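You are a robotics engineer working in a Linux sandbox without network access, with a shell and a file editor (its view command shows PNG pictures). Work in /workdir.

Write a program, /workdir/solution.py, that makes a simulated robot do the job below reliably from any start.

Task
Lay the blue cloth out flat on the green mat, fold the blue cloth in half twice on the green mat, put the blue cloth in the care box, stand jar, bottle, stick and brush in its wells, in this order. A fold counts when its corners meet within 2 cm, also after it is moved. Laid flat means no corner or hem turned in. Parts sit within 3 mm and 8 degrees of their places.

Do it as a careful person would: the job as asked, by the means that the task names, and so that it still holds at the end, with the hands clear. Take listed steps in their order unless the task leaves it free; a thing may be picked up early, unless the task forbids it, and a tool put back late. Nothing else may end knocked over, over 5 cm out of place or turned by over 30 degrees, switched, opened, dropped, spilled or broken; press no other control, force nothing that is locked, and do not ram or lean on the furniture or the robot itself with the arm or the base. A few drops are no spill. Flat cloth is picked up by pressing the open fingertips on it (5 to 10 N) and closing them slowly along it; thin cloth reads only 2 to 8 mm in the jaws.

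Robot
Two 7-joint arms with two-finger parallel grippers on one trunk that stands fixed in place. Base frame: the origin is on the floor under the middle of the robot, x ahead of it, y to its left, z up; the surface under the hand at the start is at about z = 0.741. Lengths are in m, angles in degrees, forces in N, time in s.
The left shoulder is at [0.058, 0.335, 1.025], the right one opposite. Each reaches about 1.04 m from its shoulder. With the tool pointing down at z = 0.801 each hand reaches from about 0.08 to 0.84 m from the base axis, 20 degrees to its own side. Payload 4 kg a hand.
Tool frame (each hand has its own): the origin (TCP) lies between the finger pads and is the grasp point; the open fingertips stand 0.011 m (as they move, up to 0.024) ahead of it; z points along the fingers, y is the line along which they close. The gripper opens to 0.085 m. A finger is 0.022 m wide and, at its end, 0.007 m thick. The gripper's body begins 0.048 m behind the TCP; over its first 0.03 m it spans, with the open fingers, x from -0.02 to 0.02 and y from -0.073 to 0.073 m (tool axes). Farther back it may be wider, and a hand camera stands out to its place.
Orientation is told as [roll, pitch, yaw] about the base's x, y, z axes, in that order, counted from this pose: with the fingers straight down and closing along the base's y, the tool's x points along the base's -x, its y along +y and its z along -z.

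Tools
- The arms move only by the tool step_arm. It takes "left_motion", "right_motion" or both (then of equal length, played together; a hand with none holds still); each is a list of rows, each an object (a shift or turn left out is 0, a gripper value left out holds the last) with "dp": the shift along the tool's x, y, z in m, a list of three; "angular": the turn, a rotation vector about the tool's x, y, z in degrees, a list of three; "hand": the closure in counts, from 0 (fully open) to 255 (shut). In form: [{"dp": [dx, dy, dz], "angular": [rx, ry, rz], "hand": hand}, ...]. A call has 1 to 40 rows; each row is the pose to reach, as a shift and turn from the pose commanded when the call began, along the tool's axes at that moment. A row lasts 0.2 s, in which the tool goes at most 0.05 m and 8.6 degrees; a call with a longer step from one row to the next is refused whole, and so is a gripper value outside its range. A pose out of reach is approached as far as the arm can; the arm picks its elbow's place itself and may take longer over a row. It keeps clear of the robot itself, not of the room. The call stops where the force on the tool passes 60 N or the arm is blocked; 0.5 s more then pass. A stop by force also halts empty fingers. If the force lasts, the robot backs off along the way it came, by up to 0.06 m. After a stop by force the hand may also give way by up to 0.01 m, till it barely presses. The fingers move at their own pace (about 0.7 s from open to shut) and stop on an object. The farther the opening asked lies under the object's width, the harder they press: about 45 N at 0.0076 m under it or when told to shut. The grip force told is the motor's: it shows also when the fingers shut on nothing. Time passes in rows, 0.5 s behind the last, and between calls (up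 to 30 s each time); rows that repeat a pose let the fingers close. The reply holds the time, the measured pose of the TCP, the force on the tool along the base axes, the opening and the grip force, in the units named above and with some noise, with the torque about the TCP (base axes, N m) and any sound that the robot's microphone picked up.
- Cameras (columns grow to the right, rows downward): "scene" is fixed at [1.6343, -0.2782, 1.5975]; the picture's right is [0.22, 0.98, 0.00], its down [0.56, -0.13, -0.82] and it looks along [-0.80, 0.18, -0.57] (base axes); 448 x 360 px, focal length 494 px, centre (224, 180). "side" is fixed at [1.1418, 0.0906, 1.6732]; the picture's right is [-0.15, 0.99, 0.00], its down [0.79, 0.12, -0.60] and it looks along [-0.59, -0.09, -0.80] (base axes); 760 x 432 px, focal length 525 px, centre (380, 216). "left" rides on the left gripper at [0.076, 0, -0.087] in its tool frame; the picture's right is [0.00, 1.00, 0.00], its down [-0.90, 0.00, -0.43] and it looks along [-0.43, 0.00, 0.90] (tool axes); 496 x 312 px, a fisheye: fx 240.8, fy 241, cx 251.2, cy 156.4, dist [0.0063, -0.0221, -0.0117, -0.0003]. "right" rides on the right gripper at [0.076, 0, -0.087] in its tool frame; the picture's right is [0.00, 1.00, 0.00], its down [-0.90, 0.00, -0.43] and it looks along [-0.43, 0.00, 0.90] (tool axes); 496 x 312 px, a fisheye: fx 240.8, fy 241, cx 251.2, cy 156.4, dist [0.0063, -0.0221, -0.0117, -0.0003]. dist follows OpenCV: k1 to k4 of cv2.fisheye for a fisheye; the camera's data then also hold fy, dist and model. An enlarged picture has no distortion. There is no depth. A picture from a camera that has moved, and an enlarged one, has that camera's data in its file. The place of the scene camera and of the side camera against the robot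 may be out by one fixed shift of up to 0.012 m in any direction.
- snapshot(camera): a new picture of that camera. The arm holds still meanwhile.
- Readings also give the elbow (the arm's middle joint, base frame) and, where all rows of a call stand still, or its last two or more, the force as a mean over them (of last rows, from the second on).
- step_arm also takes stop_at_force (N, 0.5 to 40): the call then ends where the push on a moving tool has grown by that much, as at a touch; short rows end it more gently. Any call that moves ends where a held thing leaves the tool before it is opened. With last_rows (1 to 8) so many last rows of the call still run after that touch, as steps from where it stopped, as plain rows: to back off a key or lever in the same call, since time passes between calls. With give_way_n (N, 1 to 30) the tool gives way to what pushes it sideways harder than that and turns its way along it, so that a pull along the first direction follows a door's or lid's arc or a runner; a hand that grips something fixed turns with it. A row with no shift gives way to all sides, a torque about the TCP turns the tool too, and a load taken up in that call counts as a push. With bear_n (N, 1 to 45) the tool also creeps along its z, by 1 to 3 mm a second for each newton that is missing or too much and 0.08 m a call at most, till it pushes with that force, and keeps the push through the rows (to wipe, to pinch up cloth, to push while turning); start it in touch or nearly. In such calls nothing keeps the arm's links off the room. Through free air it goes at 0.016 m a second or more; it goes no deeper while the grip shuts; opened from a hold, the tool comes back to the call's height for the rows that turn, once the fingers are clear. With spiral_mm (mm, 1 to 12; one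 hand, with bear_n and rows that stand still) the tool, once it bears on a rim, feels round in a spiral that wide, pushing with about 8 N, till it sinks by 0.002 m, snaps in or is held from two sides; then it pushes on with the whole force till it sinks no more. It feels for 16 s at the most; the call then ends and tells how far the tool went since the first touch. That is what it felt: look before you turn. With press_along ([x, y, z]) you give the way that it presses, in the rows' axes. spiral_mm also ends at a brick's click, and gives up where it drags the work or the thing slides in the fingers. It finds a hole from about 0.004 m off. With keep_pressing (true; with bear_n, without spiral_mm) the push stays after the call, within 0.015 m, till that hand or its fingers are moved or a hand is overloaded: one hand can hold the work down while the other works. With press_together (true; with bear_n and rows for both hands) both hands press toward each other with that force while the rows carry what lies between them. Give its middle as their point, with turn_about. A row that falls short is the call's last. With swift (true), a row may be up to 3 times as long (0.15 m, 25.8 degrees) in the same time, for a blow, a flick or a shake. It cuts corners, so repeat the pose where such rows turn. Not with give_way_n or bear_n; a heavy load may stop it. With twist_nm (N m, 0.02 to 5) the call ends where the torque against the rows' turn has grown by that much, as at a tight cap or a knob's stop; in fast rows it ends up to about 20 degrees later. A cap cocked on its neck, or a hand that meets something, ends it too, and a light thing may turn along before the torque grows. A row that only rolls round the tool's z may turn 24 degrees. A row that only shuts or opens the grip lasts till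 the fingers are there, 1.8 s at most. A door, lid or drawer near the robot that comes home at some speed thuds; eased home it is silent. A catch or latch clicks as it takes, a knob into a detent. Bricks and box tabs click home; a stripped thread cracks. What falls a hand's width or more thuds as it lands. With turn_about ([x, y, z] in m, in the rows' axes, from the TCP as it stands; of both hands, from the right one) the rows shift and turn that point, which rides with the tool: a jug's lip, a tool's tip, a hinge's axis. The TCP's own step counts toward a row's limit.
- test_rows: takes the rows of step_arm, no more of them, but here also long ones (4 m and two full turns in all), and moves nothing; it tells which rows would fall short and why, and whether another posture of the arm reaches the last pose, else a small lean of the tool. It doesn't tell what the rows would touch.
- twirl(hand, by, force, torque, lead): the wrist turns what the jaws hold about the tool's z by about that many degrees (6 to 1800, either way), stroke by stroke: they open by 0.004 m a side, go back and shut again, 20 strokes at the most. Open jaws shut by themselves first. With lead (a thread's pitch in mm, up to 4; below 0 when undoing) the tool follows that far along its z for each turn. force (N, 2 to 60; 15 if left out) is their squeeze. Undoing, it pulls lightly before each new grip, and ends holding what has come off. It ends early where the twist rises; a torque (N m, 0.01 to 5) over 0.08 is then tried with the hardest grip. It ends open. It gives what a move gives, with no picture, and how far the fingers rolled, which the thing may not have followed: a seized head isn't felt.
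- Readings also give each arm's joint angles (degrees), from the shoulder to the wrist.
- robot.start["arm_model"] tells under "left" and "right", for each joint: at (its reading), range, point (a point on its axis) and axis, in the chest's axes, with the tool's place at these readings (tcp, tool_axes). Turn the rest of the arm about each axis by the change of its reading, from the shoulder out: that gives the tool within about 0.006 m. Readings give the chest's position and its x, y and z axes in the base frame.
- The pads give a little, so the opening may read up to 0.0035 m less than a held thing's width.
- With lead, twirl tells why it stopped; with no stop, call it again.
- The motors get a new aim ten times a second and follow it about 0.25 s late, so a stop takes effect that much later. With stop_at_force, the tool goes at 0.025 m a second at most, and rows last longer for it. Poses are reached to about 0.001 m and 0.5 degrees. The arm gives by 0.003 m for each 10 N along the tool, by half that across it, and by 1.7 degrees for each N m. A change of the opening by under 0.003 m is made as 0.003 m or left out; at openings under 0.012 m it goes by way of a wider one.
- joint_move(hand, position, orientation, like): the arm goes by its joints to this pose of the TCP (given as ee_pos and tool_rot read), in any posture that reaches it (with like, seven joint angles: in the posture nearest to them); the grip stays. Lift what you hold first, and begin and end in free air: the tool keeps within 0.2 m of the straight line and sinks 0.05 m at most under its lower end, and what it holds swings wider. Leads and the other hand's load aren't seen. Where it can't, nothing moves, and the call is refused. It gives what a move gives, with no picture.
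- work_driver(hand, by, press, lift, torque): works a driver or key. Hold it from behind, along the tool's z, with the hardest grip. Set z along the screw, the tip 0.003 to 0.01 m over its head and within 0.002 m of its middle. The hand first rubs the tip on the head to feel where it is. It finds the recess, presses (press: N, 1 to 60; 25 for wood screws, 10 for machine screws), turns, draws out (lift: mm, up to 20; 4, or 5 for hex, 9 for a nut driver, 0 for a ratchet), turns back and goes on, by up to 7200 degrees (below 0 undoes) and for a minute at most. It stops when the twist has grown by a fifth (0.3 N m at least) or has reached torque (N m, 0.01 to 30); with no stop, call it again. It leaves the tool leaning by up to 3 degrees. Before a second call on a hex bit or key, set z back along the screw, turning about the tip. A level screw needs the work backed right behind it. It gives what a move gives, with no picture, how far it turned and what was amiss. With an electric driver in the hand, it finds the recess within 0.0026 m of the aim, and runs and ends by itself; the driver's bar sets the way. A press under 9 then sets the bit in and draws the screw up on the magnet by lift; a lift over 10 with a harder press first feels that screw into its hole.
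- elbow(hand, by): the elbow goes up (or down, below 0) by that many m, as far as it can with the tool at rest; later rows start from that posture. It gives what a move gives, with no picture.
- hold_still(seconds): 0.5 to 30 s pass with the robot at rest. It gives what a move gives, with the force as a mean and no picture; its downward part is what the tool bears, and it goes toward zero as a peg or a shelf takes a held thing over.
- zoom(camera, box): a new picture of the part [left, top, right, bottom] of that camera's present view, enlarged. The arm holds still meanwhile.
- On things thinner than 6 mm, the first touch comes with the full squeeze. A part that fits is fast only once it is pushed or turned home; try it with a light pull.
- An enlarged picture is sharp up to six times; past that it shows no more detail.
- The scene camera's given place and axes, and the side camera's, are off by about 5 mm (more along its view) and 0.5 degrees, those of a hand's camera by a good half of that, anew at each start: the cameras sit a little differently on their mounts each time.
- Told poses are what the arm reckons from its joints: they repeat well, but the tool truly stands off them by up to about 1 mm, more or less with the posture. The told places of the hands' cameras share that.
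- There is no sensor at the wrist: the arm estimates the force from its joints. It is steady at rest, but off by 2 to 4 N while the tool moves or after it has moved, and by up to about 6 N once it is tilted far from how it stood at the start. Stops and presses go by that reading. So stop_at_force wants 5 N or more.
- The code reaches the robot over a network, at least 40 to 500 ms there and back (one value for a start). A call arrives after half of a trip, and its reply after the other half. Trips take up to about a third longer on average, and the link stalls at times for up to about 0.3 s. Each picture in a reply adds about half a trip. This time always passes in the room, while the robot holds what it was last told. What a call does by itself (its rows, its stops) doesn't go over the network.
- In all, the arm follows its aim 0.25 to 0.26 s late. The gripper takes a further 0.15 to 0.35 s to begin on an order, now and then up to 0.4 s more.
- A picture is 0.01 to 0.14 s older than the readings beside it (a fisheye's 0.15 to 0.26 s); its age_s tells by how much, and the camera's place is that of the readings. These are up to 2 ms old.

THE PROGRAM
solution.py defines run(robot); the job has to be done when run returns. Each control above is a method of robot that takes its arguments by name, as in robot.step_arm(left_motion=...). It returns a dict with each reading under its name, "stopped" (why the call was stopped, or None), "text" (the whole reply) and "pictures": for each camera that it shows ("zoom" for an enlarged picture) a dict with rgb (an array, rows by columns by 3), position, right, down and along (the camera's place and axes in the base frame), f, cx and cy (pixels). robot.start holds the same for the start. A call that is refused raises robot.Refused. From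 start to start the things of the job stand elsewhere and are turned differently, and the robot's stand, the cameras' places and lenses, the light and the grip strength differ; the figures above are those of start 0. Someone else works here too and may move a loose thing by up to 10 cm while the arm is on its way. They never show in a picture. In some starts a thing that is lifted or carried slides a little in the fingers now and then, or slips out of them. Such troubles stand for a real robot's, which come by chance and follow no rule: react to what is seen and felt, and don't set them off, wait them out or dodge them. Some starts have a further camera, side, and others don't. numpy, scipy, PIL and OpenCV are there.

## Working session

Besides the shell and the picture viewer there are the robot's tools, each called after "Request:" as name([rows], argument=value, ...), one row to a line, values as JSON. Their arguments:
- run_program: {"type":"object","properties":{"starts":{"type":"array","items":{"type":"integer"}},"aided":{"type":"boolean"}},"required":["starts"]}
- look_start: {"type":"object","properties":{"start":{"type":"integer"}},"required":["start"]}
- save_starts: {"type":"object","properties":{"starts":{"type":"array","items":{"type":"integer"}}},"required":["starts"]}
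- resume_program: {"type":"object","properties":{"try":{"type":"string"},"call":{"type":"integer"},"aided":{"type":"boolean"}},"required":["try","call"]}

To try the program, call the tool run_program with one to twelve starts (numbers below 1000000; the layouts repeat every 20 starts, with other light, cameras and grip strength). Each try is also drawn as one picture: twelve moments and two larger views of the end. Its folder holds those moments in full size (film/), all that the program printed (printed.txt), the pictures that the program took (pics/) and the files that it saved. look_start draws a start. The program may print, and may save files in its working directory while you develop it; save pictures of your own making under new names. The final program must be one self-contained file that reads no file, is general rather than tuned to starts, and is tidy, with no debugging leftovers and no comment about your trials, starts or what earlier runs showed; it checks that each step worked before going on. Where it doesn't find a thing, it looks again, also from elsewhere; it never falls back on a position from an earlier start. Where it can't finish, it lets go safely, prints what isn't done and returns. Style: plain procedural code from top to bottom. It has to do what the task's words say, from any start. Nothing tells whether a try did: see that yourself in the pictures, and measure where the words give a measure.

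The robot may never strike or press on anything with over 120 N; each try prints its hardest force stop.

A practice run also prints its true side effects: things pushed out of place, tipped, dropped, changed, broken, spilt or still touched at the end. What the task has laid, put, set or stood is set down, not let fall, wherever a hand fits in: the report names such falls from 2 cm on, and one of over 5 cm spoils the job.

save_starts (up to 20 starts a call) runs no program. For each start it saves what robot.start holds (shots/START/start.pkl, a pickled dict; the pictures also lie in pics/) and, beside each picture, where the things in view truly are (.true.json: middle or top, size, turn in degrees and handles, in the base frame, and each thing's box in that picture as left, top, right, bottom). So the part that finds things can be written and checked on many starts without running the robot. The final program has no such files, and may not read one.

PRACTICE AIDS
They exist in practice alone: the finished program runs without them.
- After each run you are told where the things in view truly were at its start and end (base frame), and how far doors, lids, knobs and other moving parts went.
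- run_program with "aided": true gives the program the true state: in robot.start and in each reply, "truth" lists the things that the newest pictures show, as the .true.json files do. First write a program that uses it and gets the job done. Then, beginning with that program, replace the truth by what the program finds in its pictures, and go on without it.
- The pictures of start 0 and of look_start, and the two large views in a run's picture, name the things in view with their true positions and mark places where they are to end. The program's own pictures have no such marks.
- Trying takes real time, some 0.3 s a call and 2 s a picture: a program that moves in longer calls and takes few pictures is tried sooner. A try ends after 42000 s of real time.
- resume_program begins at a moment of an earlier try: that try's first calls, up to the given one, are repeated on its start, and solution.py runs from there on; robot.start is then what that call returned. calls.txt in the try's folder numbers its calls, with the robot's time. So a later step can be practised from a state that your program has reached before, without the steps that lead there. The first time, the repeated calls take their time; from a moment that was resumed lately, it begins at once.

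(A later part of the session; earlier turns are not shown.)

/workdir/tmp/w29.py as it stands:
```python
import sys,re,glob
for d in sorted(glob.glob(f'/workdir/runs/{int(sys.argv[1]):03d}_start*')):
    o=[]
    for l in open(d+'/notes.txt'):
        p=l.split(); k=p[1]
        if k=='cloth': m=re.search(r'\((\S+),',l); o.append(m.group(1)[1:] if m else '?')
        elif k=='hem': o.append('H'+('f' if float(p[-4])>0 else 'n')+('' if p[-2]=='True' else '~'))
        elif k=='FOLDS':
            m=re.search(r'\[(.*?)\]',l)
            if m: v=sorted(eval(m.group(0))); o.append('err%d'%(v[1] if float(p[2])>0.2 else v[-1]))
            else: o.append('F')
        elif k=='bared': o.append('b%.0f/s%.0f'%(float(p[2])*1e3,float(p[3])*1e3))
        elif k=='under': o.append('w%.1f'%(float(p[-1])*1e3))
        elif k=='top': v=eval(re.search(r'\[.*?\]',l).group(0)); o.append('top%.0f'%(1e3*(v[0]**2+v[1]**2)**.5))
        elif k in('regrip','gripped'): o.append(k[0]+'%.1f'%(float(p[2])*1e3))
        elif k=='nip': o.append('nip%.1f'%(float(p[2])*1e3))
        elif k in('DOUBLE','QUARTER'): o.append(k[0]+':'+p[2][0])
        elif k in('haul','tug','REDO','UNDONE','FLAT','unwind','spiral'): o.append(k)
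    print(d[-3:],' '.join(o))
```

Request:
run_program(starts=[140,141,142,143,144,145,146,147,148,149,150,151], aided=true)

```text
start 140: the program ran to its end; ended at 451 s after 198 calls; force stops 0; side effects: none; picture: runs/049_start140/film.png
truly, at the start (base frame, m): blue cloth middle [0.78, 0.292, 0.759], its own corners [[0.661, 0.288, 0.741], [0.763, 0.268, 0.741], [0.91, 0.366, 0.741], [0.758, 0.218, 0.741]], 27% lying open; green mat top [0.61, 0.0, 0.741], turned -90.0 degrees; care box top [0.615, -0.345, 0.746], turned -90.0 degrees; polish jar middle [0.505, 0.228, 0.764], turned 25.0 degrees; dip bottle middle [0.521, 0.35, 0.777], turned 100.0 degrees; rouge stick middle [0.405, 0.465, 0.769], turned -119.0 degrees; dusting brush middle [0.518, 0.285, 0.777], turned -69.0 degrees; walnut care box middle [0.58, -0.345, 0.755], turned -90.0 degrees
truly, at the end (base frame, m): blue cloth middle [0.6, 0.002, 0.75], its own corners [[0.713, 0.003, 0.747], [0.704, 0.006, 0.746], [0.691, 0.012, 0.742], [0.695, 0.008, 0.743]], 25% lying open; green mat top [0.61, 0.0, 0.741], turned -90.0 degrees; care box top [0.615, -0.345, 0.746], turned -90.0 degrees; polish jar middle [0.505, 0.228, 0.764], turned 25.0 degrees; dip bottle middle [0.521, 0.35, 0.777], turned 100.0 degrees; rouge stick middle [0.405, 0.465, 0.769], turned -119.0 degrees; dusting brush middle [0.518, 0.285, 0.777], turned -69.0 degrees; walnut care box middle [0.58, -0.345, 0.755], turned -90.0 degrees

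start 141: the program ran to its end; ended at 369 s after 180 calls; force stops 0; side effects: none; picture: runs/049_start141/film.png
truly, at the start (base frame, m): blue cloth middle [0.753, 0.34, 0.758], its own corners [[0.637, 0.357, 0.741], [0.737, 0.341, 0.741], [0.877, 0.406, 0.741], [0.726, 0.272, 0.741]], 26% lying open; green mat top [0.61, 0.05, 0.741], turned -90.0 degrees; care box top [0.615, -0.295, 0.746], turned -90.0 degrees; polish jar middle [0.519, 0.359, 0.763], turned 53.0 degrees; dip bottle middle [0.66, 0.492, 0.777], turned -113.0 degrees; rouge stick middle [0.456, 0.497, 0.769], turned 116.0 degrees; dusting brush middle [0.512, 0.42, 0.777], turned 12.0 degrees; walnut care box middle [0.58, -0.295, 0.755], turned -90.0 degrees
truly, at the end (base frame, m): blue cloth middle [0.604, 0.017, 0.745], its own corners [[0.715, 0.016, 0.745], [0.701, 0.023, 0.745], [0.704, 0.014, 0.742], [0.709, 0.017, 0.743]], 26% lying open; green mat top [0.61, 0.05, 0.741], turned -90.0 degrees; care box top [0.615, -0.295, 0.746], turned -90.0 degrees; polish jar middle [0.519, 0.359, 0.763], turned 53.0 degrees; dip bottle middle [0.66, 0.492, 0.777], turned -113.0 degrees; rouge stick middle [0.456, 0.497, 0.769], turned 116.0 degrees; dusting brush middle [0.512, 0.42, 0.777], turned 12.0 degrees; walnut care box middle [0.58, -0.295, 0.755], turned -90.0 degrees
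  ! 119.4 spread_fingers/lift stopped in row 3 (right hand): the held thing left the tool; the comma 
  ! 277.0 spread_fingers/lift stopped in row 3 (left hand): the held thing left the tool; the comman

start 142: the program ran to its end; ended at 458 s after 226 calls; force stops 0; side effects: none; picture: runs/049_start142/film.png
truly, at the start (base frame, m): blue cloth middle [0.689, 0.198, 0.759], its own corners [[0.575, 0.231, 0.741], [0.663, 0.201, 0.74], [0.843, 0.229, 0.741], [0.653, 0.122, 0.741]], 28% lying open; green mat top [0.56, -0.1, 0.741], turned -90.0 degrees; care box top [0.565, -0.445, 0.746], turned -90.0 degrees; polish jar middle [0.515, 0.188, 0.763], turned 91.0 degrees; dip bottle middle [0.401, 0.339, 0.777], turned 24.0 degrees; rouge stick middle [0.5, 0.245, 0.769], turned 130.0 degrees; dusting brush middle [0.446, 0.227, 0.777], turned -143.0 degrees; walnut care box middle [0.53, -0.445, 0.755], turned -90.0 degrees
truly, at the end (base frame, m): blue cloth middle [0.603, -0.054, 0.745], its own corners [[0.711, -0.055, 0.745], [0.703, -0.05, 0.745], [0.703, -0.06, 0.742], [0.708, -0.055, 0.742]], 27% lying open; green mat top [0.56, -0.1, 0.741], turned -90.0 degrees; care box top [0.565, -0.445, 0.746], turned -90.0 degrees; polish jar middle [0.515, 0.188, 0.763], turned 91.0 degrees; dip bottle middle [0.401, 0.339, 0.777], turned 24.0 degrees; rouge stick middle [0.5, 0.245, 0.769], turned 130.0 degrees; dusting brush middle [0.446, 0.227, 0.777], turned -143.0 degrees; walnut care box middle [0.53, -0.445, 0.755], turned -90.0 degrees
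  ! 117.2 spread_fingers/lift stopped in row 3 (left hand): the held thing left the tool; the comman 
  ! 269.1 spread_fingers/lift stopped in row 4 (left hand): the held thing left the tool; the comman

start 143: the program ran to its end; ended at 394 s after 184 calls; force stops 0; side effects: none; picture: runs/049_start143/film.png
truly, at the start (base frame, m): blue cloth middle [0.662, 0.196, 0.76], its own corners [[0.535, 0.237, 0.743], [0.641, 0.211, 0.741], [0.783, 0.225, 0.741], [0.626, 0.105, 0.742]], 28% lying open; green mat top [0.56, -0.05, 0.741], turned -90.0 degrees; care box top [0.565, -0.395, 0.746], turned -90.0 degrees; polish jar middle [0.419, 0.383, 0.763], turned 174.0 degrees; dip bottle middle [0.533, 0.378, 0.777], turned 17.0 degrees; rouge stick middle [0.445, 0.229, 0.769], turned 25.0 degrees; dusting brush middle [0.377, 0.237, 0.777], turned -53.0 degrees; walnut care box middle [0.53, -0.395, 0.755], turned -90.0 degrees
truly, at the end (base frame, m): blue cloth middle [0.608, -0.008, 0.745], its own corners [[0.717, -0.01, 0.747], [0.708, -0.011, 0.749], [0.708, -0.013, 0.742], [0.711, -0.011, 0.743]], 27% lying open; green mat top [0.56, -0.05, 0.741], turned -90.0 degrees; care box top [0.565, -0.395, 0.746], turned -90.0 degrees; polish jar middle [0.419, 0.383, 0.763], turned 174.0 degrees; dip bottle middle [0.533, 0.378, 0.777], turned 17.0 degrees; rouge stick middle [0.445, 0.229, 0.769], turned 25.0 degrees; dusting brush middle [0.377, 0.237, 0.777], turned -53.0 degrees; walnut care box middle [0.53, -0.395, 0.755], turned -90.0 degrees
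  ! 118.4 spread_fingers/lift stopped in row 4 (left hand): the held thing left the tool; the comman 
  ! 272.5 spread_fingers/lift stopped in row 3 (left hand): the held thing left the tool; the comman

start 144: the program ran to its end; ended at 380 s after 180 calls; force stops 0; side effects: none; picture: runs/049_start144/film.png
truly, at the start (base frame, m): blue cloth middle [0.75, 0.194, 0.758], its own corners [[0.632, 0.23, 0.741], [0.715, 0.162, 0.741], [0.896, 0.226, 0.741], [0.72, 0.146, 0.741]], 27% lying open; green mat top [0.61, -0.1, 0.741], turned -90.0 degrees; care box top [0.615, -0.445, 0.746], turned -90.0 degrees; polish jar middle [0.516, 0.341, 0.763], turned 37.0 degrees; dip bottle middle [0.445, 0.187, 0.777], turned -8.0 degrees; rouge stick middle [0.426, 0.27, 0.769], turned -152.0 degrees; dusting brush middle [0.559, 0.205, 0.777], turned 16.0 degrees
truly, at the end (base frame, m): blue cloth middle [0.606, -0.054, 0.745], its own corners [[0.715, -0.056, 0.744], [0.703, -0.05, 0.747], [0.704, -0.06, 0.742], [0.712, -0.058, 0.742]], 26% lying open; green mat top [0.61, -0.1, 0.741], turned -90.0 degrees; care box top [0.615, -0.445, 0.746], turned -90.0 degrees; polish jar middle [0.516, 0.341, 0.763], turned 37.0 degrees; dip bottle middle [0.445, 0.187, 0.777], turned -8.0 degrees; rouge stick middle [0.426, 0.27, 0.769], turned -152.0 degrees; dusting brush middle [0.559, 0.205, 0.777], turned 16.0 degrees; walnut care box middle [0.58, -0.445, 0.755], turned -90.0 degrees

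start 145: the program ran to its end; ended at 367 s after 185 calls; force stops 0; side effects: none; picture: runs/049_start145/film.png
truly, at the start (base frame, m): blue cloth middle [0.675, 0.167, 0.761], its own corners [[0.562, 0.206, 0.741], [0.654, 0.179, 0.74], [0.805, 0.167, 0.741], [0.639, 0.085, 0.742]], 28% lying open; green mat top [0.51, -0.1, 0.741], turned -90.0 degrees; care box top [0.515, -0.445, 0.746], turned -90.0 degrees; polish jar middle [0.404, 0.166, 0.763], turned -88.0 degrees; dip bottle middle [0.346, 0.23, 0.777], turned 8.0 degrees; rouge stick middle [0.535, 0.307, 0.769], turned 68.0 degrees; dusting brush middle [0.335, 0.286, 0.777], turned -109.0 degrees
truly, at the end (base frame, m): blue cloth middle [0.561, -0.056, 0.744], its own corners [[0.671, -0.059, 0.746], [0.66, -0.055, 0.746], [0.661, -0.059, 0.742], [0.668, -0.058, 0.745]], 27% lying open; green mat top [0.51, -0.1, 0.741], turned -90.0 degrees; care box top [0.515, -0.445, 0.746], turned -90.0 degrees; polish jar middle [0.404, 0.166, 0.763], turned -88.0 degrees; dip bottle middle [0.346, 0.23, 0.777], turned 8.0 degrees; rouge stick middle [0.535, 0.307, 0.769], turned 68.0 degrees; dusting brush middle [0.335, 0.286, 0.777], turned -109.0 degrees; walnut care box middle [0.48, -0.445, 0.755], turned -90.0 degrees

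start 146: the program ran to its end; ended at 366 s after 188 calls; force stops 0; side effects: none; picture: runs/049_start146/film.png
truly, at the start (base frame, m): blue cloth middle [0.674, 0.183, 0.755], its own corners [[0.549, 0.17, 0.743], [0.65, 0.178, 0.741], [0.818, 0.254, 0.741], [0.642, 0.12, 0.741]], 27% lying open; green mat top [0.56, -0.1, 0.741], turned -90.0 degrees; care box top [0.565, -0.445, 0.746], turned -90.0 degrees; polish jar middle [0.378, 0.197, 0.763], turned -167.0 degrees; dip bottle middle [0.388, 0.259, 0.777], turned -66.0 degrees; rouge stick middle [0.548, 0.151, 0.769], turned 75.0 degrees; dusting brush middle [0.593, 0.341, 0.777], turned 109.0 degrees; walnut care box middle [0.53, -0.445, 0.755], turned -90.0 degrees
truly, at the end (base frame, m): blue cloth middle [0.603, -0.055, 0.745], its own corners [[0.715, -0.056, 0.743], [0.702, -0.048, 0.745], [0.701, -0.057, 0.742], [0.709, -0.055, 0.743]], 27% lying open; green mat top [0.56, -0.1, 0.741], turned -90.0 degrees; care box top [0.565, -0.445, 0.746], turned -90.0 degrees; polish jar middle [0.378, 0.197, 0.763], turned -167.0 degrees; dip bottle middle [0.388, 0.259, 0.777], turned -66.0 degrees; rouge stick middle [0.548, 0.151, 0.769], turned 75.0 degrees; dusting brush middle [0.593, 0.341, 0.777], turned 109.0 degrees; walnut care box middle [0.53, -0.445, 0.755], turned -90.0 degrees
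  ! 117.9 spread_fingers/lift stopped in row 4 (left hand): the held thing left the tool; the comman 
  ! 262.1 spread_fingers/lift stopped in row 4 (left hand): the held thing left the tool; the comman

start 147: the program ran to its end; ended at 380 s after 183 calls; force stops 0; side effects: none; picture: runs/049_start147/film.png
truly, at the start (base frame, m): blue cloth middle [0.707, 0.236, 0.76], its own corners [[0.593, 0.257, 0.741], [0.676, 0.227, 0.74], [0.841, 0.278, 0.741], [0.679, 0.177, 0.741]], 24% lying open; green mat top [0.61, -0.05, 0.741], turned -90.0 degrees; care box top [0.615, -0.395, 0.746], turned -90.0 degrees; polish jar middle [0.455, 0.283, 0.763], turned -108.0 degrees; dip bottle middle [0.606, 0.359, 0.777], turned -47.0 degrees; rouge stick middle [0.668, 0.375, 0.769], turned -21.0 degrees; dusting brush middle [0.575, 0.298, 0.777], turned 87.0 degrees; walnut care box middle [0.58, -0.395, 0.755], turned -90.0 degrees
truly, at the end (base frame, m): blue cloth middle [0.603, -0.004, 0.745], its own corners [[0.713, -0.003, 0.743], [0.699, 0.004, 0.747], [0.703, -0.008, 0.742], [0.709, 0.0, 0.742]], 27% lying open; green mat top [0.61, -0.05, 0.741], turned -90.0 degrees; care box top [0.615, -0.395, 0.746], turned -90.0 degrees; polish jar middle [0.455, 0.283, 0.763], turned -108.0 degrees; dip bottle middle [0.606, 0.359, 0.777], turned -47.0 degrees; rouge stick middle [0.668, 0.375, 0.769], turned -21.0 degrees; dusting brush middle [0.575, 0.298, 0.777], turned 87.0 degrees; walnut care box middle [0.58, -0.395, 0.755], turned -90.0 degrees
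  ! 279.3 spread_fingers/lift stopped in row 3 (right hand): the held thing left the tool; the comma

start 148: the program ran to its end; ended at 343 s after 150 calls; force stops 0; side effects: none; picture: runs/049_start148/film.png
truly, at the start (base frame, m): blue cloth middle [0.659, 0.123, 0.759], its own corners [[0.548, 0.148, 0.741], [0.644, 0.109, 0.741], [0.791, 0.178, 0.741], [0.622, 0.044, 0.742]], 29% lying open; green mat top [0.51, -0.15, 0.741], turned -90.0 degrees; care box top [0.515, -0.495, 0.746], turned -90.0 degrees; polish jar middle [0.332, 0.242, 0.763], turned 135.0 degrees; dip bottle middle [0.407, 0.249, 0.777], turned -65.0 degrees; rouge stick middle [0.376, 0.11, 0.769], turned 44.0 degrees; dusting brush middle [0.351, 0.154, 0.777], turned -10.0 degrees
truly, at the end (base frame, m): blue cloth middle [0.558, -0.105, 0.745], its own corners [[0.669, -0.104, 0.746], [0.656, -0.1, 0.746], [0.66, -0.108, 0.742], [0.661, -0.102, 0.742]], 27% lying open; green mat top [0.51, -0.15, 0.741], turned -90.0 degrees; care box top [0.515, -0.495, 0.746], turned -90.0 degrees; polish jar middle [0.332, 0.242, 0.763], turned 135.0 degrees; dip bottle middle [0.407, 0.249, 0.777], turned -65.0 degrees; rouge stick middle [0.376, 0.11, 0.769], turned 44.0 degrees; dusting brush middle [0.351, 0.154, 0.777], turned -10.0 degrees; walnut care box middle [0.48, -0.495, 0.755], turned -90.0 degrees

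start 149: the program ran to its end; ended at 442 s after 209 calls; force stops 0; side effects: none; picture: runs/049_start149/film.png
truly, at the start (base frame, m): blue cloth middle [0.734, 0.141, 0.758], its own corners [[0.625, 0.186, 0.741], [0.713, 0.167, 0.74], [0.871, 0.124, 0.741], [0.707, 0.061, 0.743]], 24% lying open; green mat top [0.61, -0.15, 0.741], turned -90.0 degrees; care box top [0.615, -0.495, 0.746], turned -90.0 degrees; polish jar middle [0.52, 0.123, 0.763], turned -129.0 degrees; dip bottle middle [0.481, 0.259, 0.777], turned 50.0 degrees; rouge stick middle [0.434, 0.146, 0.769], turned 85.0 degrees; dusting brush middle [0.629, 0.244, 0.777], turned 178.0 degrees; walnut care box middle [0.58, -0.495, 0.755], turned -90.0 degrees
truly, at the end (base frame, m): blue cloth middle [0.603, -0.103, 0.745], its own corners [[0.71, -0.102, 0.744], [0.703, -0.102, 0.745], [0.701, -0.106, 0.742], [0.707, -0.099, 0.743]], 27% lying open; green mat top [0.61, -0.15, 0.741], turned -90.0 degrees; care box top [0.615, -0.495, 0.746], turned -90.0 degrees; polish jar middle [0.52, 0.123, 0.763], turned -129.0 degrees; dip bottle middle [0.481, 0.259, 0.777], turned 50.0 degrees; rouge stick middle [0.434, 0.146, 0.769], turned 85.0 degrees; dusting brush middle [0.629, 0.244, 0.777], turned 178.0 degrees; walnut care box middle [0.58, -0.495, 0.755], turned -90.0 degrees
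  ! 252.3 spread_fingers/lift stopped in row 4 (left hand): the held thing left the tool; the comman 
  ! 331.9 spread_fingers/lift stopped in row 4 (left hand): the held thing left the tool; the comman

start 150: the program ran to its end; ended at 562 s after 253 calls; force stops 0; side effects: none; picture: runs/049_start150/film.png
truly, at the start (base frame, m): blue cloth middle [0.833, 0.165, 0.76], its own corners [[0.727, 0.224, 0.741], [0.81, 0.17, 0.741], [0.972, 0.124, 0.741], [0.776, 0.123, 0.741]], 28% lying open; green mat top [0.71, -0.1, 0.741], turned -90.0 degrees; care box top [0.715, -0.445, 0.746], turned -90.0 degrees; polish jar middle [0.667, 0.325, 0.763], turned 136.0 degrees; dip bottle middle [0.539, 0.364, 0.777], turned -157.0 degrees; rouge stick middle [0.6, 0.279, 0.769], turned -126.0 degrees; dusting brush middle [0.598, 0.155, 0.777], turned 33.0 degrees
truly, at the end (base frame, m): blue cloth middle [0.675, -0.058, 0.745], its own corners [[0.784, -0.063, 0.744], [0.771, -0.055, 0.745], [0.775, -0.066, 0.742], [0.782, -0.065, 0.743]], 27% lying open; green mat top [0.71, -0.1, 0.741], turned -90.0 degrees; care box top [0.715, -0.445, 0.746], turned -90.0 degrees; polish jar middle [0.667, 0.325, 0.763], turned 136.0 degrees; dip bottle middle [0.539, 0.364, 0.777], turned -157.0 degrees; rouge stick middle [0.6, 0.279, 0.769], turned -126.0 degrees; dusting brush middle [0.598, 0.155, 0.777], turned 33.0 degrees; walnut care box middle [0.68, -0.445, 0.755], turned -90.0 degrees
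  ! 172.8 spread_fingers/lift stopped in row 4 (right hand): the held thing left the tool; the comma 
  ! 428.2 spread_fingers/lift stopped in row 4 (right hand): the held thing left the tool; the comma

start 151: the program ran to its end; ended at 419 s after 198 calls; force stops 0; side effects: none; picture: runs/049_start151/film.png
truly, at the start (base frame, m): blue cloth middle [0.699, 0.183, 0.76], its own corners [[0.586, 0.22, 0.741], [0.677, 0.184, 0.741], [0.845, 0.2, 0.741], [0.656, 0.139, 0.743]], 25% lying open; green mat top [0.56, -0.05, 0.741], turned -90.0 degrees; care box top [0.565, -0.395, 0.746], turned -90.0 degrees; polish jar middle [0.408, 0.33, 0.763], turned 129.0 degrees; dip bottle middle [0.427, 0.212, 0.777], turned 164.0 degrees; rouge stick middle [0.569, 0.233, 0.769], turned -92.0 degrees; dusting brush middle [0.404, 0.267, 0.777], turned 176.0 degrees; walnut care box middle [0.53, -0.395, 0.755], turned -90.0 degrees
truly, at the end (base frame, m): blue cloth middle [0.605, -0.005, 0.745], its own corners [[0.715, -0.007, 0.745], [0.704, -0.005, 0.746], [0.703, -0.005, 0.742], [0.709, -0.009, 0.744]], 27% lying open; green mat top [0.56, -0.05, 0.741], turned -90.0 degrees; care box top [0.565, -0.395, 0.746], turned -90.0 degrees; polish jar middle [0.408, 0.33, 0.763], turned 129.0 degrees; dip bottle middle [0.427, 0.212, 0.777], turned 164.0 degrees; rouge stick middle [0.569, 0.233, 0.769], turned -92.0 degrees; dusting brush middle [0.404, 0.267, 0.777], turned 176.0 degrees; walnut care box middle [0.53, -0.395, 0.755], turned -90.0 degrees
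  ! 301.5 spread_fingers/lift stopped in row 3 (left hand): the held thing left the tool; the comman
```

```bash
cd /workdir && python3 tmp/w29.py 49
```

```text
140 .27 haul .27 haul .83 Hf .74 .83 .95 .98 FLAT .5 err5 top0 D:T b14/s3 r4.0 g4.7 w4.7 .48 err284 Q:F .48 Hf .75 .83 .93 .98 FLAT .49 err3 top0 D:T b13/s2 r4.0 g3.2 w2.9 .25 err24 top8 Q:T
141 .26 haul .78 Hf .74 .82 .9 .98 FLAT .49 err10 top0 D:T b12/s5 r5.3 g4.0 w3.6 .48 err280 Q:F .48 Hf .74 .85 .95 .96 FLAT .49 err5 top0 D:T b12/s4 r3.6 g4.0 w3.6 .26 err16 top11 Q:T
142 .28 haul .79 Hf .73 .81 .89 .98 FLAT .51 err9 top0 D:T b14/s9 r3.4 g4.2 w3.4 .48 err277 Q:F .48 Hf .78 .85 .95 .96 Hn .74 .8 .87 .97 .97 FLAT .52 err3 top0 D:T b13/s0 r3.0 g4.2 w3.4 .27 err10 top8 Q:T
143 .28 haul .78 Hf .73 .77 .88 .97 FLAT .5 err14 top0 D:T b12/s9 r1.5 r0.0 g0.0 w0.0 .49 err280 Q:F .49 Hf .75 .83 .92 .99 FLAT .51 err3 top0 D:T b12/s0 r4.0 g4.0 w3.5 .27 err11 top5 Q:T
144 .27 haul .81 Hf .73 .82 .86 .96 FLAT .5 err5 top0 D:T b14/s4 r4.0 g5.6 w5.6 .48 err275 Q:F .48 Hf .75 .85 .96 .98 FLAT .49 err7 top0 D:T b14/s0 r3.6 g2.9 w2.9 .26 err14 top11 Q:T
145 .28 haul .8 Hf .72 .78 .87 .98 FLAT .52 err9 top0 D:T b13/s7 r4.8 g6.5 w6.0 .49 err287 Q:F .49 Hf .74 .83 .94 .97 .98 FLAT .51 err5 top0 D:T b13/s1 r5.3 g4.0 w3.6 .27 err12 top7 Q:T
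146 .27 haul .73 Hf .72 .79 .89 .98 FLAT .5 err10 top0 D:T b14/s7 r4.0 g3.2 w2.9 .48 err276 Q:F .48 Hf .77 .9 .97 .97 FLAT .49 err4 top0 D:T b15/s4 r3.6 g2.9 w2.9 .27 err15 top9 Q:T
147 .24 haul .72 tug .82 Hf .75 .83 .93 .98 FLAT .49 err5 top0 D:T b13/s3 r3.0 g4.8 w4.8 .48 err274 Q:F .48 Hf .74 .86 .98 FLAT .5 err8 top0 D:T b13/s6 r4.4 r2.2 g4.4 w4.4 .27 err16 top12 Q:T
148 .29 haul .79 Hf .76 .82 .91 .95 FLAT .53 err13 top0 D:F .53 Hf .75 .84 .93 .97 FLAT .53 err9 top0 D:T b14/s6 r5.3 g6.1 w6.1 .27 err14 top9 Q:T
149 .24 haul .79 Hf .72 .76 .84 .94 FLAT .51 err10 top0 D:T b15/s12 r3.6 g5.1 w5.1 .48 err278 Q:F .48 Hf .72 .83 .92 Hn .75 .81 .89 .97 FLAT .51 err2 top0 D:T b13/s0 r4.0 g4.7 w4.7 .27 err10 top5 Q:T
150 .28 haul .79 Hf .74 .87 Hn .72 .79 .86 .94 .96 FLAT .5 err8 top0 D:T b13/s8 r4.4 g4.8 w4.4 .48 err280 Q:F .48 Hf .74 .82 .93 Hn .73 .79 .89 .98 .99 FLAT .52 err7 top0 D:T b12/s0 r3.3 r2.4 g2.4 w2.4 .27 err15 top12 Q:T
151 .25 haul .8 Hf .76 .82 .91 .95 .97 FLAT .51 err7 top0 D:T b15/s10 r3.6 g3.2 w3.2 .47 err271 Q:F .47 Hf .76 .81 .88 .92 .95 .97 FLAT .5 err6 top0 D:T b13/s5 r4.3 g5.3 w5.3 .27 err13 top6 Q:T
```

```bash
cd /workdir && cat src/a_base.py
```

```text
"""Spread a cloth on the mat, fold it twice, put it in the care box and stand four things in the box's wells.

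A pose is [x, y, z, heading, lean x, lean y]: the place of the shut fingertips, the direction in which the
hand's camera stands out, and the way the fingers point off the vertical, in degrees.
"""
import cv2
import numpy as np
from scipy import ndimage
from scipy.optimize import least_squares
from scipy.spatial.transform import Rotation

LEFT, RIGHT = 'left', 'right'
HANDS = (LEFT, RIGHT)
SIGN = {LEFT: 1, RIGHT: -1}
DOWN = np.diag([-1.0, 1.0, -1.0])
FULL = 0.085                                # widest opening
TIP = 0.024                                 # shut fingertips ahead of the TCP
WRIST = 0.334                               # wrist behind the fingertips
NEAREST, FARTHEST = 0.31, 0.712             # wrist from the shoulder
UPPER_ARM, FOREARM = 0.42, 0.314
EASY = [0, 25, 0, 85, 0, 80, 0]             # joint angles far from all their ends
CAMERA = np.array([0.076, 0.0, -0.087])     # hand camera in the tool frame
SIGHT = np.array([-0.233, 0.0, 0.972])      # middle of the part of its view that the fingers leave free
BULK = np.array([[0, 0, 0.005, 0.03], [0, 0.04, -0.05, 0.035], [0, -0.04, -0.05, 0.035], [*CAMERA, 0.035],
                 [0, 0, -0.12, 0.05], [0, 0, -0.2, 0.06], [0, 0, -0.31, 0.09]])     # balls that hold a hand
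PATIENCE = 1500                             # seconds after which the cloth is given up

state = {}


class Trouble(Exception):
    """The job cannot go on."""


# ---------------------------------------------------------------- geometry

def unit(degrees):
    return np.array([np.cos(np.radians(degrees)), np.sin(np.radians(degrees))])


def angle(v):
    return np.degrees(np.arctan2(v[1], v[0]))


def wrap(degrees):
    return (degrees + 180) % 360 - 180


def norm(v):
    return np.linalg.norm(v, axis=-1)


def along(v):
    return v / max(norm(v), 1e-9)


def square_to(v):
    """The vector turned left by a right angle."""
    return np.array([-v[1], v[0]])


def above(xy, height=0.0):
    return np.array([xy[0], xy[1], state['table'] + height])


def shifted(q, *delta):
    return q + np.r_[delta, np.zeros(6 - len(delta))]


def tilt(lean):
    return Rotation.from_rotvec([lean[1], -lean[0], 0], degrees=True).as_matrix()


def frame(q):
    return tilt(q[4:]) @ Rotation.from_euler('z', q[3] + 180, degrees=True).as_matrix() @ DOWN


def backed(q, distance):
    return shifted(q, *(-distance * frame(q)[:, 2]))


def other_than(hand):
    return LEFT if hand == RIGHT else RIGHT


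def nearer_hand(place):
    return LEFT if place[1] > 0.08 else RIGHT


def shoulder(hand):
    return state['chest'] + [0.058, 0.335 * SIGN[hand], 0]


def bearing(hand, p):
    return angle(np.asarray(p)[:2] - shoulder(hand)[:2])


def stretch(hand, q):
    return norm(backed(q, WRIST)[:3] - shoulder(hand))


def make_pose(hand, tip, heading, lean=(0, 0)):
    """The pose, with its heading counted the way the wrist can turn."""
    out = bearing(hand, tip)
    return np.array([*tip, out + wrap(heading - out), *lean], float)


def reaching(hand, tip, heading, lean=(0, 0)):
    """The pose, leaning toward or away from the shoulder as far as the arm's reach asks."""
    q = make_pose(hand, tip, heading, lean)
    out = unit(bearing(hand, tip))
    for _ in range(70):
        if within_reach(hand, q):
            break
        q[4:] += out if stretch(hand, q) >= FARTHEST else -out
    return q


def raised(hand, q, height):
    return np.r_[q[:2], q[2] + height, q[3], reaching(hand, q[:3] + [0, 0, height], q[3], q[4:])[4:]]


def within_reach(hand, q):
    """Whether the arm reaches the pose with its elbow well ahead of the shoulder."""
    wrist = backed(q, WRIST)[:3] - shoulder(hand)
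    far = norm(wrist)
    return NEAREST < far < FARTHEST and np.radians(10) < np.arccos(wrist[2] / far) - np.arccos(
        (UPPER_ARM ** 2 + far ** 2 - FOREARM ** 2) / (2 * UPPER_ARM * far))


def apart(poses):
    """Whether both hands can be at these poses at once."""
    if any(q is None for q in poses.values()):
        return False
    left, right = (backed(poses[hand], TIP)[:3] + BULK[:, :3] @ frame(poses[hand]).T for hand in HANDS)
    room = norm(left[:, None] - right) - BULK[:, 3] - BULK[:, 3:]
    return room.min() > 0.02 and abs(wrap(angle(left[0] - right[0]) - 90)) < 108


# ---------------------------------------------------------------- motion

def call(name, **arguments):
    reply = getattr(state['robot'], name)(**arguments)
    if 'left_ee_pos' in reply:
        state['now'] = reply
    return reply


def reading(hand, name):
    return state['now'][f'{hand}_{name}']


def tool(hand):
    axes = Rotation.from_euler('xyz', reading(hand, 'tool_rot'), degrees=True).as_matrix() @ DOWN
    return np.array(reading(hand, 'ee_pos'), float), axes


def pose(hand):
    tcp, axes = tool(hand)
    z = axes[:, 2]
    lean = along(z[:2]) * np.degrees(np.arctan2(norm(z[:2]), -z[2]))
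    rough = bearing(hand, tcp) - SIGN[hand] * (8 + reading(hand, 'joint angles')[6])
    heading = rough + wrap(angle(tilt(lean).T @ axes[:, 0]) - rough)
    return np.array([*(tcp + TIP * z), heading, *lean])


def counts(width):
    return int(np.clip(round(255 * (1 - width / FULL)), 0, 255))


def tips_ahead(width):
    """How far the fingertips stand ahead of the TCP at this opening."""
    return np.interp(width, [0, 0.03, 0.05, 0.07, FULL], [TIP, 0.0232, 0.0208, 0.0163, 0.011])


def step(paths, widths=None, **options):
    """One call of step_arm; paths and widths give each hand's poses and openings row by row."""
    for hand, path in paths.items():
        tcp, axes = tool(hand)
        rows = []
        for i, q in enumerate(path):
            turn = Rotation.from_matrix(axes.T @ frame(q)).as_rotvec(degrees=True)
            rows.append({'dp': (axes.T @ (backed(q, TIP)[:3] - tcp)).tolist(), 'angular': turn.tolist()})
            if widths and hand in widths:
                rows[-1]['hand'] = counts(widths[hand][i])
        options[hand + '_motion'] = rows
    return call('step_arm', **options)


def move(ways, speed=0.22, spin=40, grip=None, settle=0, **options):
    """Take the hands through their lists of poses together; tells whether they got to the end."""
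    ways = {hand: np.vstack([pose(hand), *way]) for hand, way in ways.items()}
    legs = [np.diff(way, axis=0) for way in ways.values()]
    times = np.max([np.maximum(norm(leg[:, :3]) / speed, norm(leg[:, 3:]) / spin) for leg in legs], axis=0)
    marks = np.r_[0, np.cumsum(np.maximum(times, 1e-3))]
    count = int(np.ceil(marks[-1] / 0.2)) + 1
    pace = np.ones(count)
    pace[[0, -1]] = 0.5
    clock = np.r_[np.cumsum(pace) / pace.sum(), np.ones(settle)] * marks[-1]
    paths = {hand: np.array([np.interp(clock, marks, column) for column in way.T]).T for hand, way in ways.items()}
    if speed > 0.22 or spin > 40:
        options['swift'] = True
    for done in range(0, len(clock), 40):
        part = {hand: path[done:done + 40] for hand, path in paths.items()}
        reply = step(part, {hand: [width] * 40 for hand, width in (grip or {}).items()}, **options)
        peek(reply)
        if reply['stopped'] and 'left the tool' in reply['stopped']:
            gaps = sum(norm((path - pose(hand)) * [1, 1, 1, 0.004, 0.004, 0.004]) for hand, path in part.items())
            rest = {hand: path[min(done + np.argmin(gaps) + 1, len(path) - 1):] for hand, path in paths.items()}
            return move(rest, speed, spin, grip, **options)
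        if reply['stopped'] or any('out of reach' in key for key in reply):
            return False
    return True


def go(hand, *way, grip=None, **options):
    return move({hand: way}, grip=None if grip is None else {hand: grip}, **options)


def swivel(hand):
    """How far the elbow has swung outward from its highest place."""
    line = along(backed(pose(hand), WRIST)[:3] - shoulder(hand))
    side, elbow = along(np.cross([0, 0, 1], line)), reading(hand, 'elbow') - shoulder(hand)
    return SIGN[hand] * angle([elbow @ np.cross(line, side), elbow @ side])


def raise_elbows(hands):
    """Turning a hand swings its elbow; keep both clear of each other, and the right one of the wall."""
    for hand in 2 * list(hands):
        if not -40 < swivel(hand) < (16 if hand == RIGHT else 40):
            call('elbow', hand=hand, by=0.3)


def unwind(hand):
    """Bring an arm that is stuck to its rest pose by way of its joints."""
    lift([hand], 0.08)
    tcp = backed(rest_pose(hand), TIP)[:3]
    peek('say', 'unwind', hand, reading(hand, 'joint angles'))
    try:
        call('joint_move', hand=hand, position=tcp.tolist(), orientation=[0, 0, 180], like=EASY)
    except state['robot'].Refused:
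        go(hand, raised(hand, shifted(pose(hand), 0, 0.1 * SIGN[hand]), 0.05))


def travel(goals, grip=None, settle=0, height=0.16):
    """Brisk move of empty hands through free air, at least so high above the table on the way."""
    if RIGHT in goals and goals[RIGHT][1] < state['mat'][1] - 0.22 and goals[RIGHT][3] > pose(RIGHT)[3] + 35:
        travel({**goals, RIGHT: reaching(RIGHT, above(state['mat'] - 0.12, 0.18), goals[RIGHT][3])}, grip)
    for attempt in range(2):
        for hand in goals:
            if attempt or abs(reading(hand, 'joint angles')[0]) > 130:
                unwind(hand)
        raise_elbows(goals)
        ways = {}
        for hand, goal in goals.items():
            start = pose(hand)
            far = norm(goal[:2] - start[:2]) > 0.03 or abs(goal[3] - start[3]) > 15
            lifts = [max(0, state['table'] + height - q[2]) if far else 0 for q in (start, goal)]
            ways[hand] = [raised(hand, start, lifts[0]), raised(hand, goal, lifts[1]), goal]
        if move(ways, speed=0.33, spin=80, grip=grip, settle=settle):
            return True
    return False


def lift(hands, height, speed=0.12, **options):
    return move({hand: [raised(hand, pose(hand), height)] for hand in hands}, speed=speed, **options)


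def set_grip(hands, width):
    step({hand: [pose(hand)] for hand in hands}, {hand: [width] for hand in hands})


def rest_pose(hand):
    """Beside the work and above everything on the table."""
    if hand == LEFT:
        return reaching(LEFT, above([0.48, 0.42], 0.26), 0)
    return reaching(RIGHT, above([0.48, state['mat'][1] - 0.38], 0.26), np.clip(pose(RIGHT)[3], -90, 0))


def holding(hand):
    """Whether the fingers are shut on cloth."""
    return 0.0009 < reading(hand, 'grip_width') < 0.012


# ---------------------------------------------------------------- cameras

def project(pic, points):
    d = np.asarray(points, float) - pic['position']
    x, y, z = d @ pic['right'], d @ pic['down'], d @ pic['along']
    if pic.get('model') == 'fisheye':
        r = np.hypot(x, y) + 1e-12
        theta = np.arctan2(r, z)
        scale = np.where(theta < 1.2, theta * np.polyval([*pic['dist'][::-1], 1], theta ** 2), 1e3) / r
    else:
        scale = 1 / np.maximum(z, 1e-4)
    return np.stack([pic['cx'] + pic['f'] * x * scale, pic['cy'] + pic.get('fy', pic['f']) * y * scale], -1)


def colours(pic, points):
    """The colours in which a two-dimensional array of points shows; black outside the picture."""
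    uv = project(pic, points).astype(np.float32)
    return cv2.remap(pic['rgb'], uv[..., 0], uv[..., 1], cv2.INTER_LINEAR).astype(np.float32)


def grid(centre, half, pitch):
    """Square array of places round a centre; rows run along x and columns along y."""
    ticks = np.arange(-round(half / pitch), round(half / pitch) + 1) * pitch
    return np.stack(np.meshgrid(centre[0] + ticks, centre[1] + ticks, indexing='ij'), -1)


def plan(pic, places, height=0.0):
    """The picture as it falls on the level plane so high above the table."""
    return colours(pic, np.dstack([places, np.full(places.shape[:2], state['table'] + height)]))


def corrected(pic, error):
    """A hand camera's picture with the error of its mount (shift and turn, in tool axes) taken out."""
    axes = pic['axes']
    turn = Rotation.from_rotvec(axes @ error[3:]).as_matrix()
    return {**pic, 'position': pic['position'] + axes @ error[:3],
            **{name: turn @ pic[name] for name in ('right', 'down', 'along')}}


def without_fingers(pic, tcp, width):
    """The picture with the hand's own fingers blacked out."""
    rgb, end = pic['rgb'].copy(), tips_ahead(width) + 0.001
    for side in (-1, 1):
        points = [[x * half, side * y, z] for x in (-1, 1) for half, y, z in (
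            (0.012, width / 2 - 0.001, end), (0.012, width / 2 + 0.009, end), (0.015, width / 2 + 0.022, end - 0.04),
            (0.02, width / 4, -0.06), (0.02, 0.075, -0.06))]
        corners = project(pic, tcp + points @ pic['axes'].T)
        cv2.fillConvexPoly(rgb, cv2.convexHull(corners.astype(np.int32)), (0, 0, 0))
    return {**pic, 'rgb': rgb}


def hand_picture(hand, pic):
    """A hand camera's picture with its colours balanced, overexposed blue restored and its place corrected."""
    tcp, axes = tool(hand)
    rgb = (pic['rgb'] * state['balance'][hand]).astype(np.float32)
    clipped = (pic['rgb'][..., 2] > 245) & (pic['rgb'][..., 0] < 240)
    rgb[clipped, 2] = np.maximum(rgb[clipped, 2], 1.25 * rgb[clipped, 1])
    pic = corrected({**pic, 'axes': axes, 'rgb': rgb}, state['mount'][hand])
    return without_fingers(pic, tcp, reading(hand, 'grip_width'))


def snapshot(camera):
    pic = call('snapshot', camera=camera)['pictures'][camera]
    return hand_picture(camera, pic) if camera in HANDS else pic


def close_up(hand, target, radius):
    """Enlarged picture from a hand's camera of the ball round the target."""
    tcp, axes = tool(hand)
    lens = {**state['lens'][hand], 'position': tcp + axes @ CAMERA, 'right': axes @ [0, 1, 0],
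            'down': axes @ [-0.902, 0, -0.431], 'along': axes @ [-0.431, 0, 0.902]}
    rows, columns = lens['rgb'].shape[:2]
    half = min(lens['f'] * np.arctan(radius / norm(target - lens['position'])), rows / 2)
    u, v = np.clip(project(lens, target), half, [columns - half, rows - half])
    box = [int(u - half), int(v - half), int(u + half), int(v + half)]
    return hand_picture(hand, call('zoom', camera=hand, box=box)['pictures']['zoom'])


def look_pose(hand, target, distance, heading=None, slant=(0, 0)):
    """Pose from which the hand's camera looks down on the target, at no more slant than asked or needed."""
    out = bearing(hand, target)
    heading = out if heading is None else heading
    q = make_pose(hand, target, heading, 13.5 * unit(heading) + slant)
    for _ in range(50):
        q[:3] = target - frame(q) @ (CAMERA + SIGHT * distance - [0, 0, TIP])
        if within_reach(hand, q):
            break
        q[4:] += unit(out) if stretch(hand, q) >= FARTHEST else -unit(out)
    return q


def green(rgb):
    r, g, b = np.moveaxis(rgb + 1, -1, 0)
    return (g > 1.15 * r) & (g > 1.06 * b) & (g > 25)


def blue(rgb):
    r, g, b = np.moveaxis(cv2.GaussianBlur(rgb, (0, 0), 0.8) + 1, -1, 0)
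    return (b > 1.25 * r) & (b > 1.03 * g) & (b > 45)


def largest(mask):
    labels, count = ndimage.label(ndimage.binary_opening(mask, iterations=2))
    if count == 0:
        return labels > 0
    return ndimage.binary_fill_holes(labels == 1 + np.argmax(np.bincount(labels.ravel())[1:]))
```

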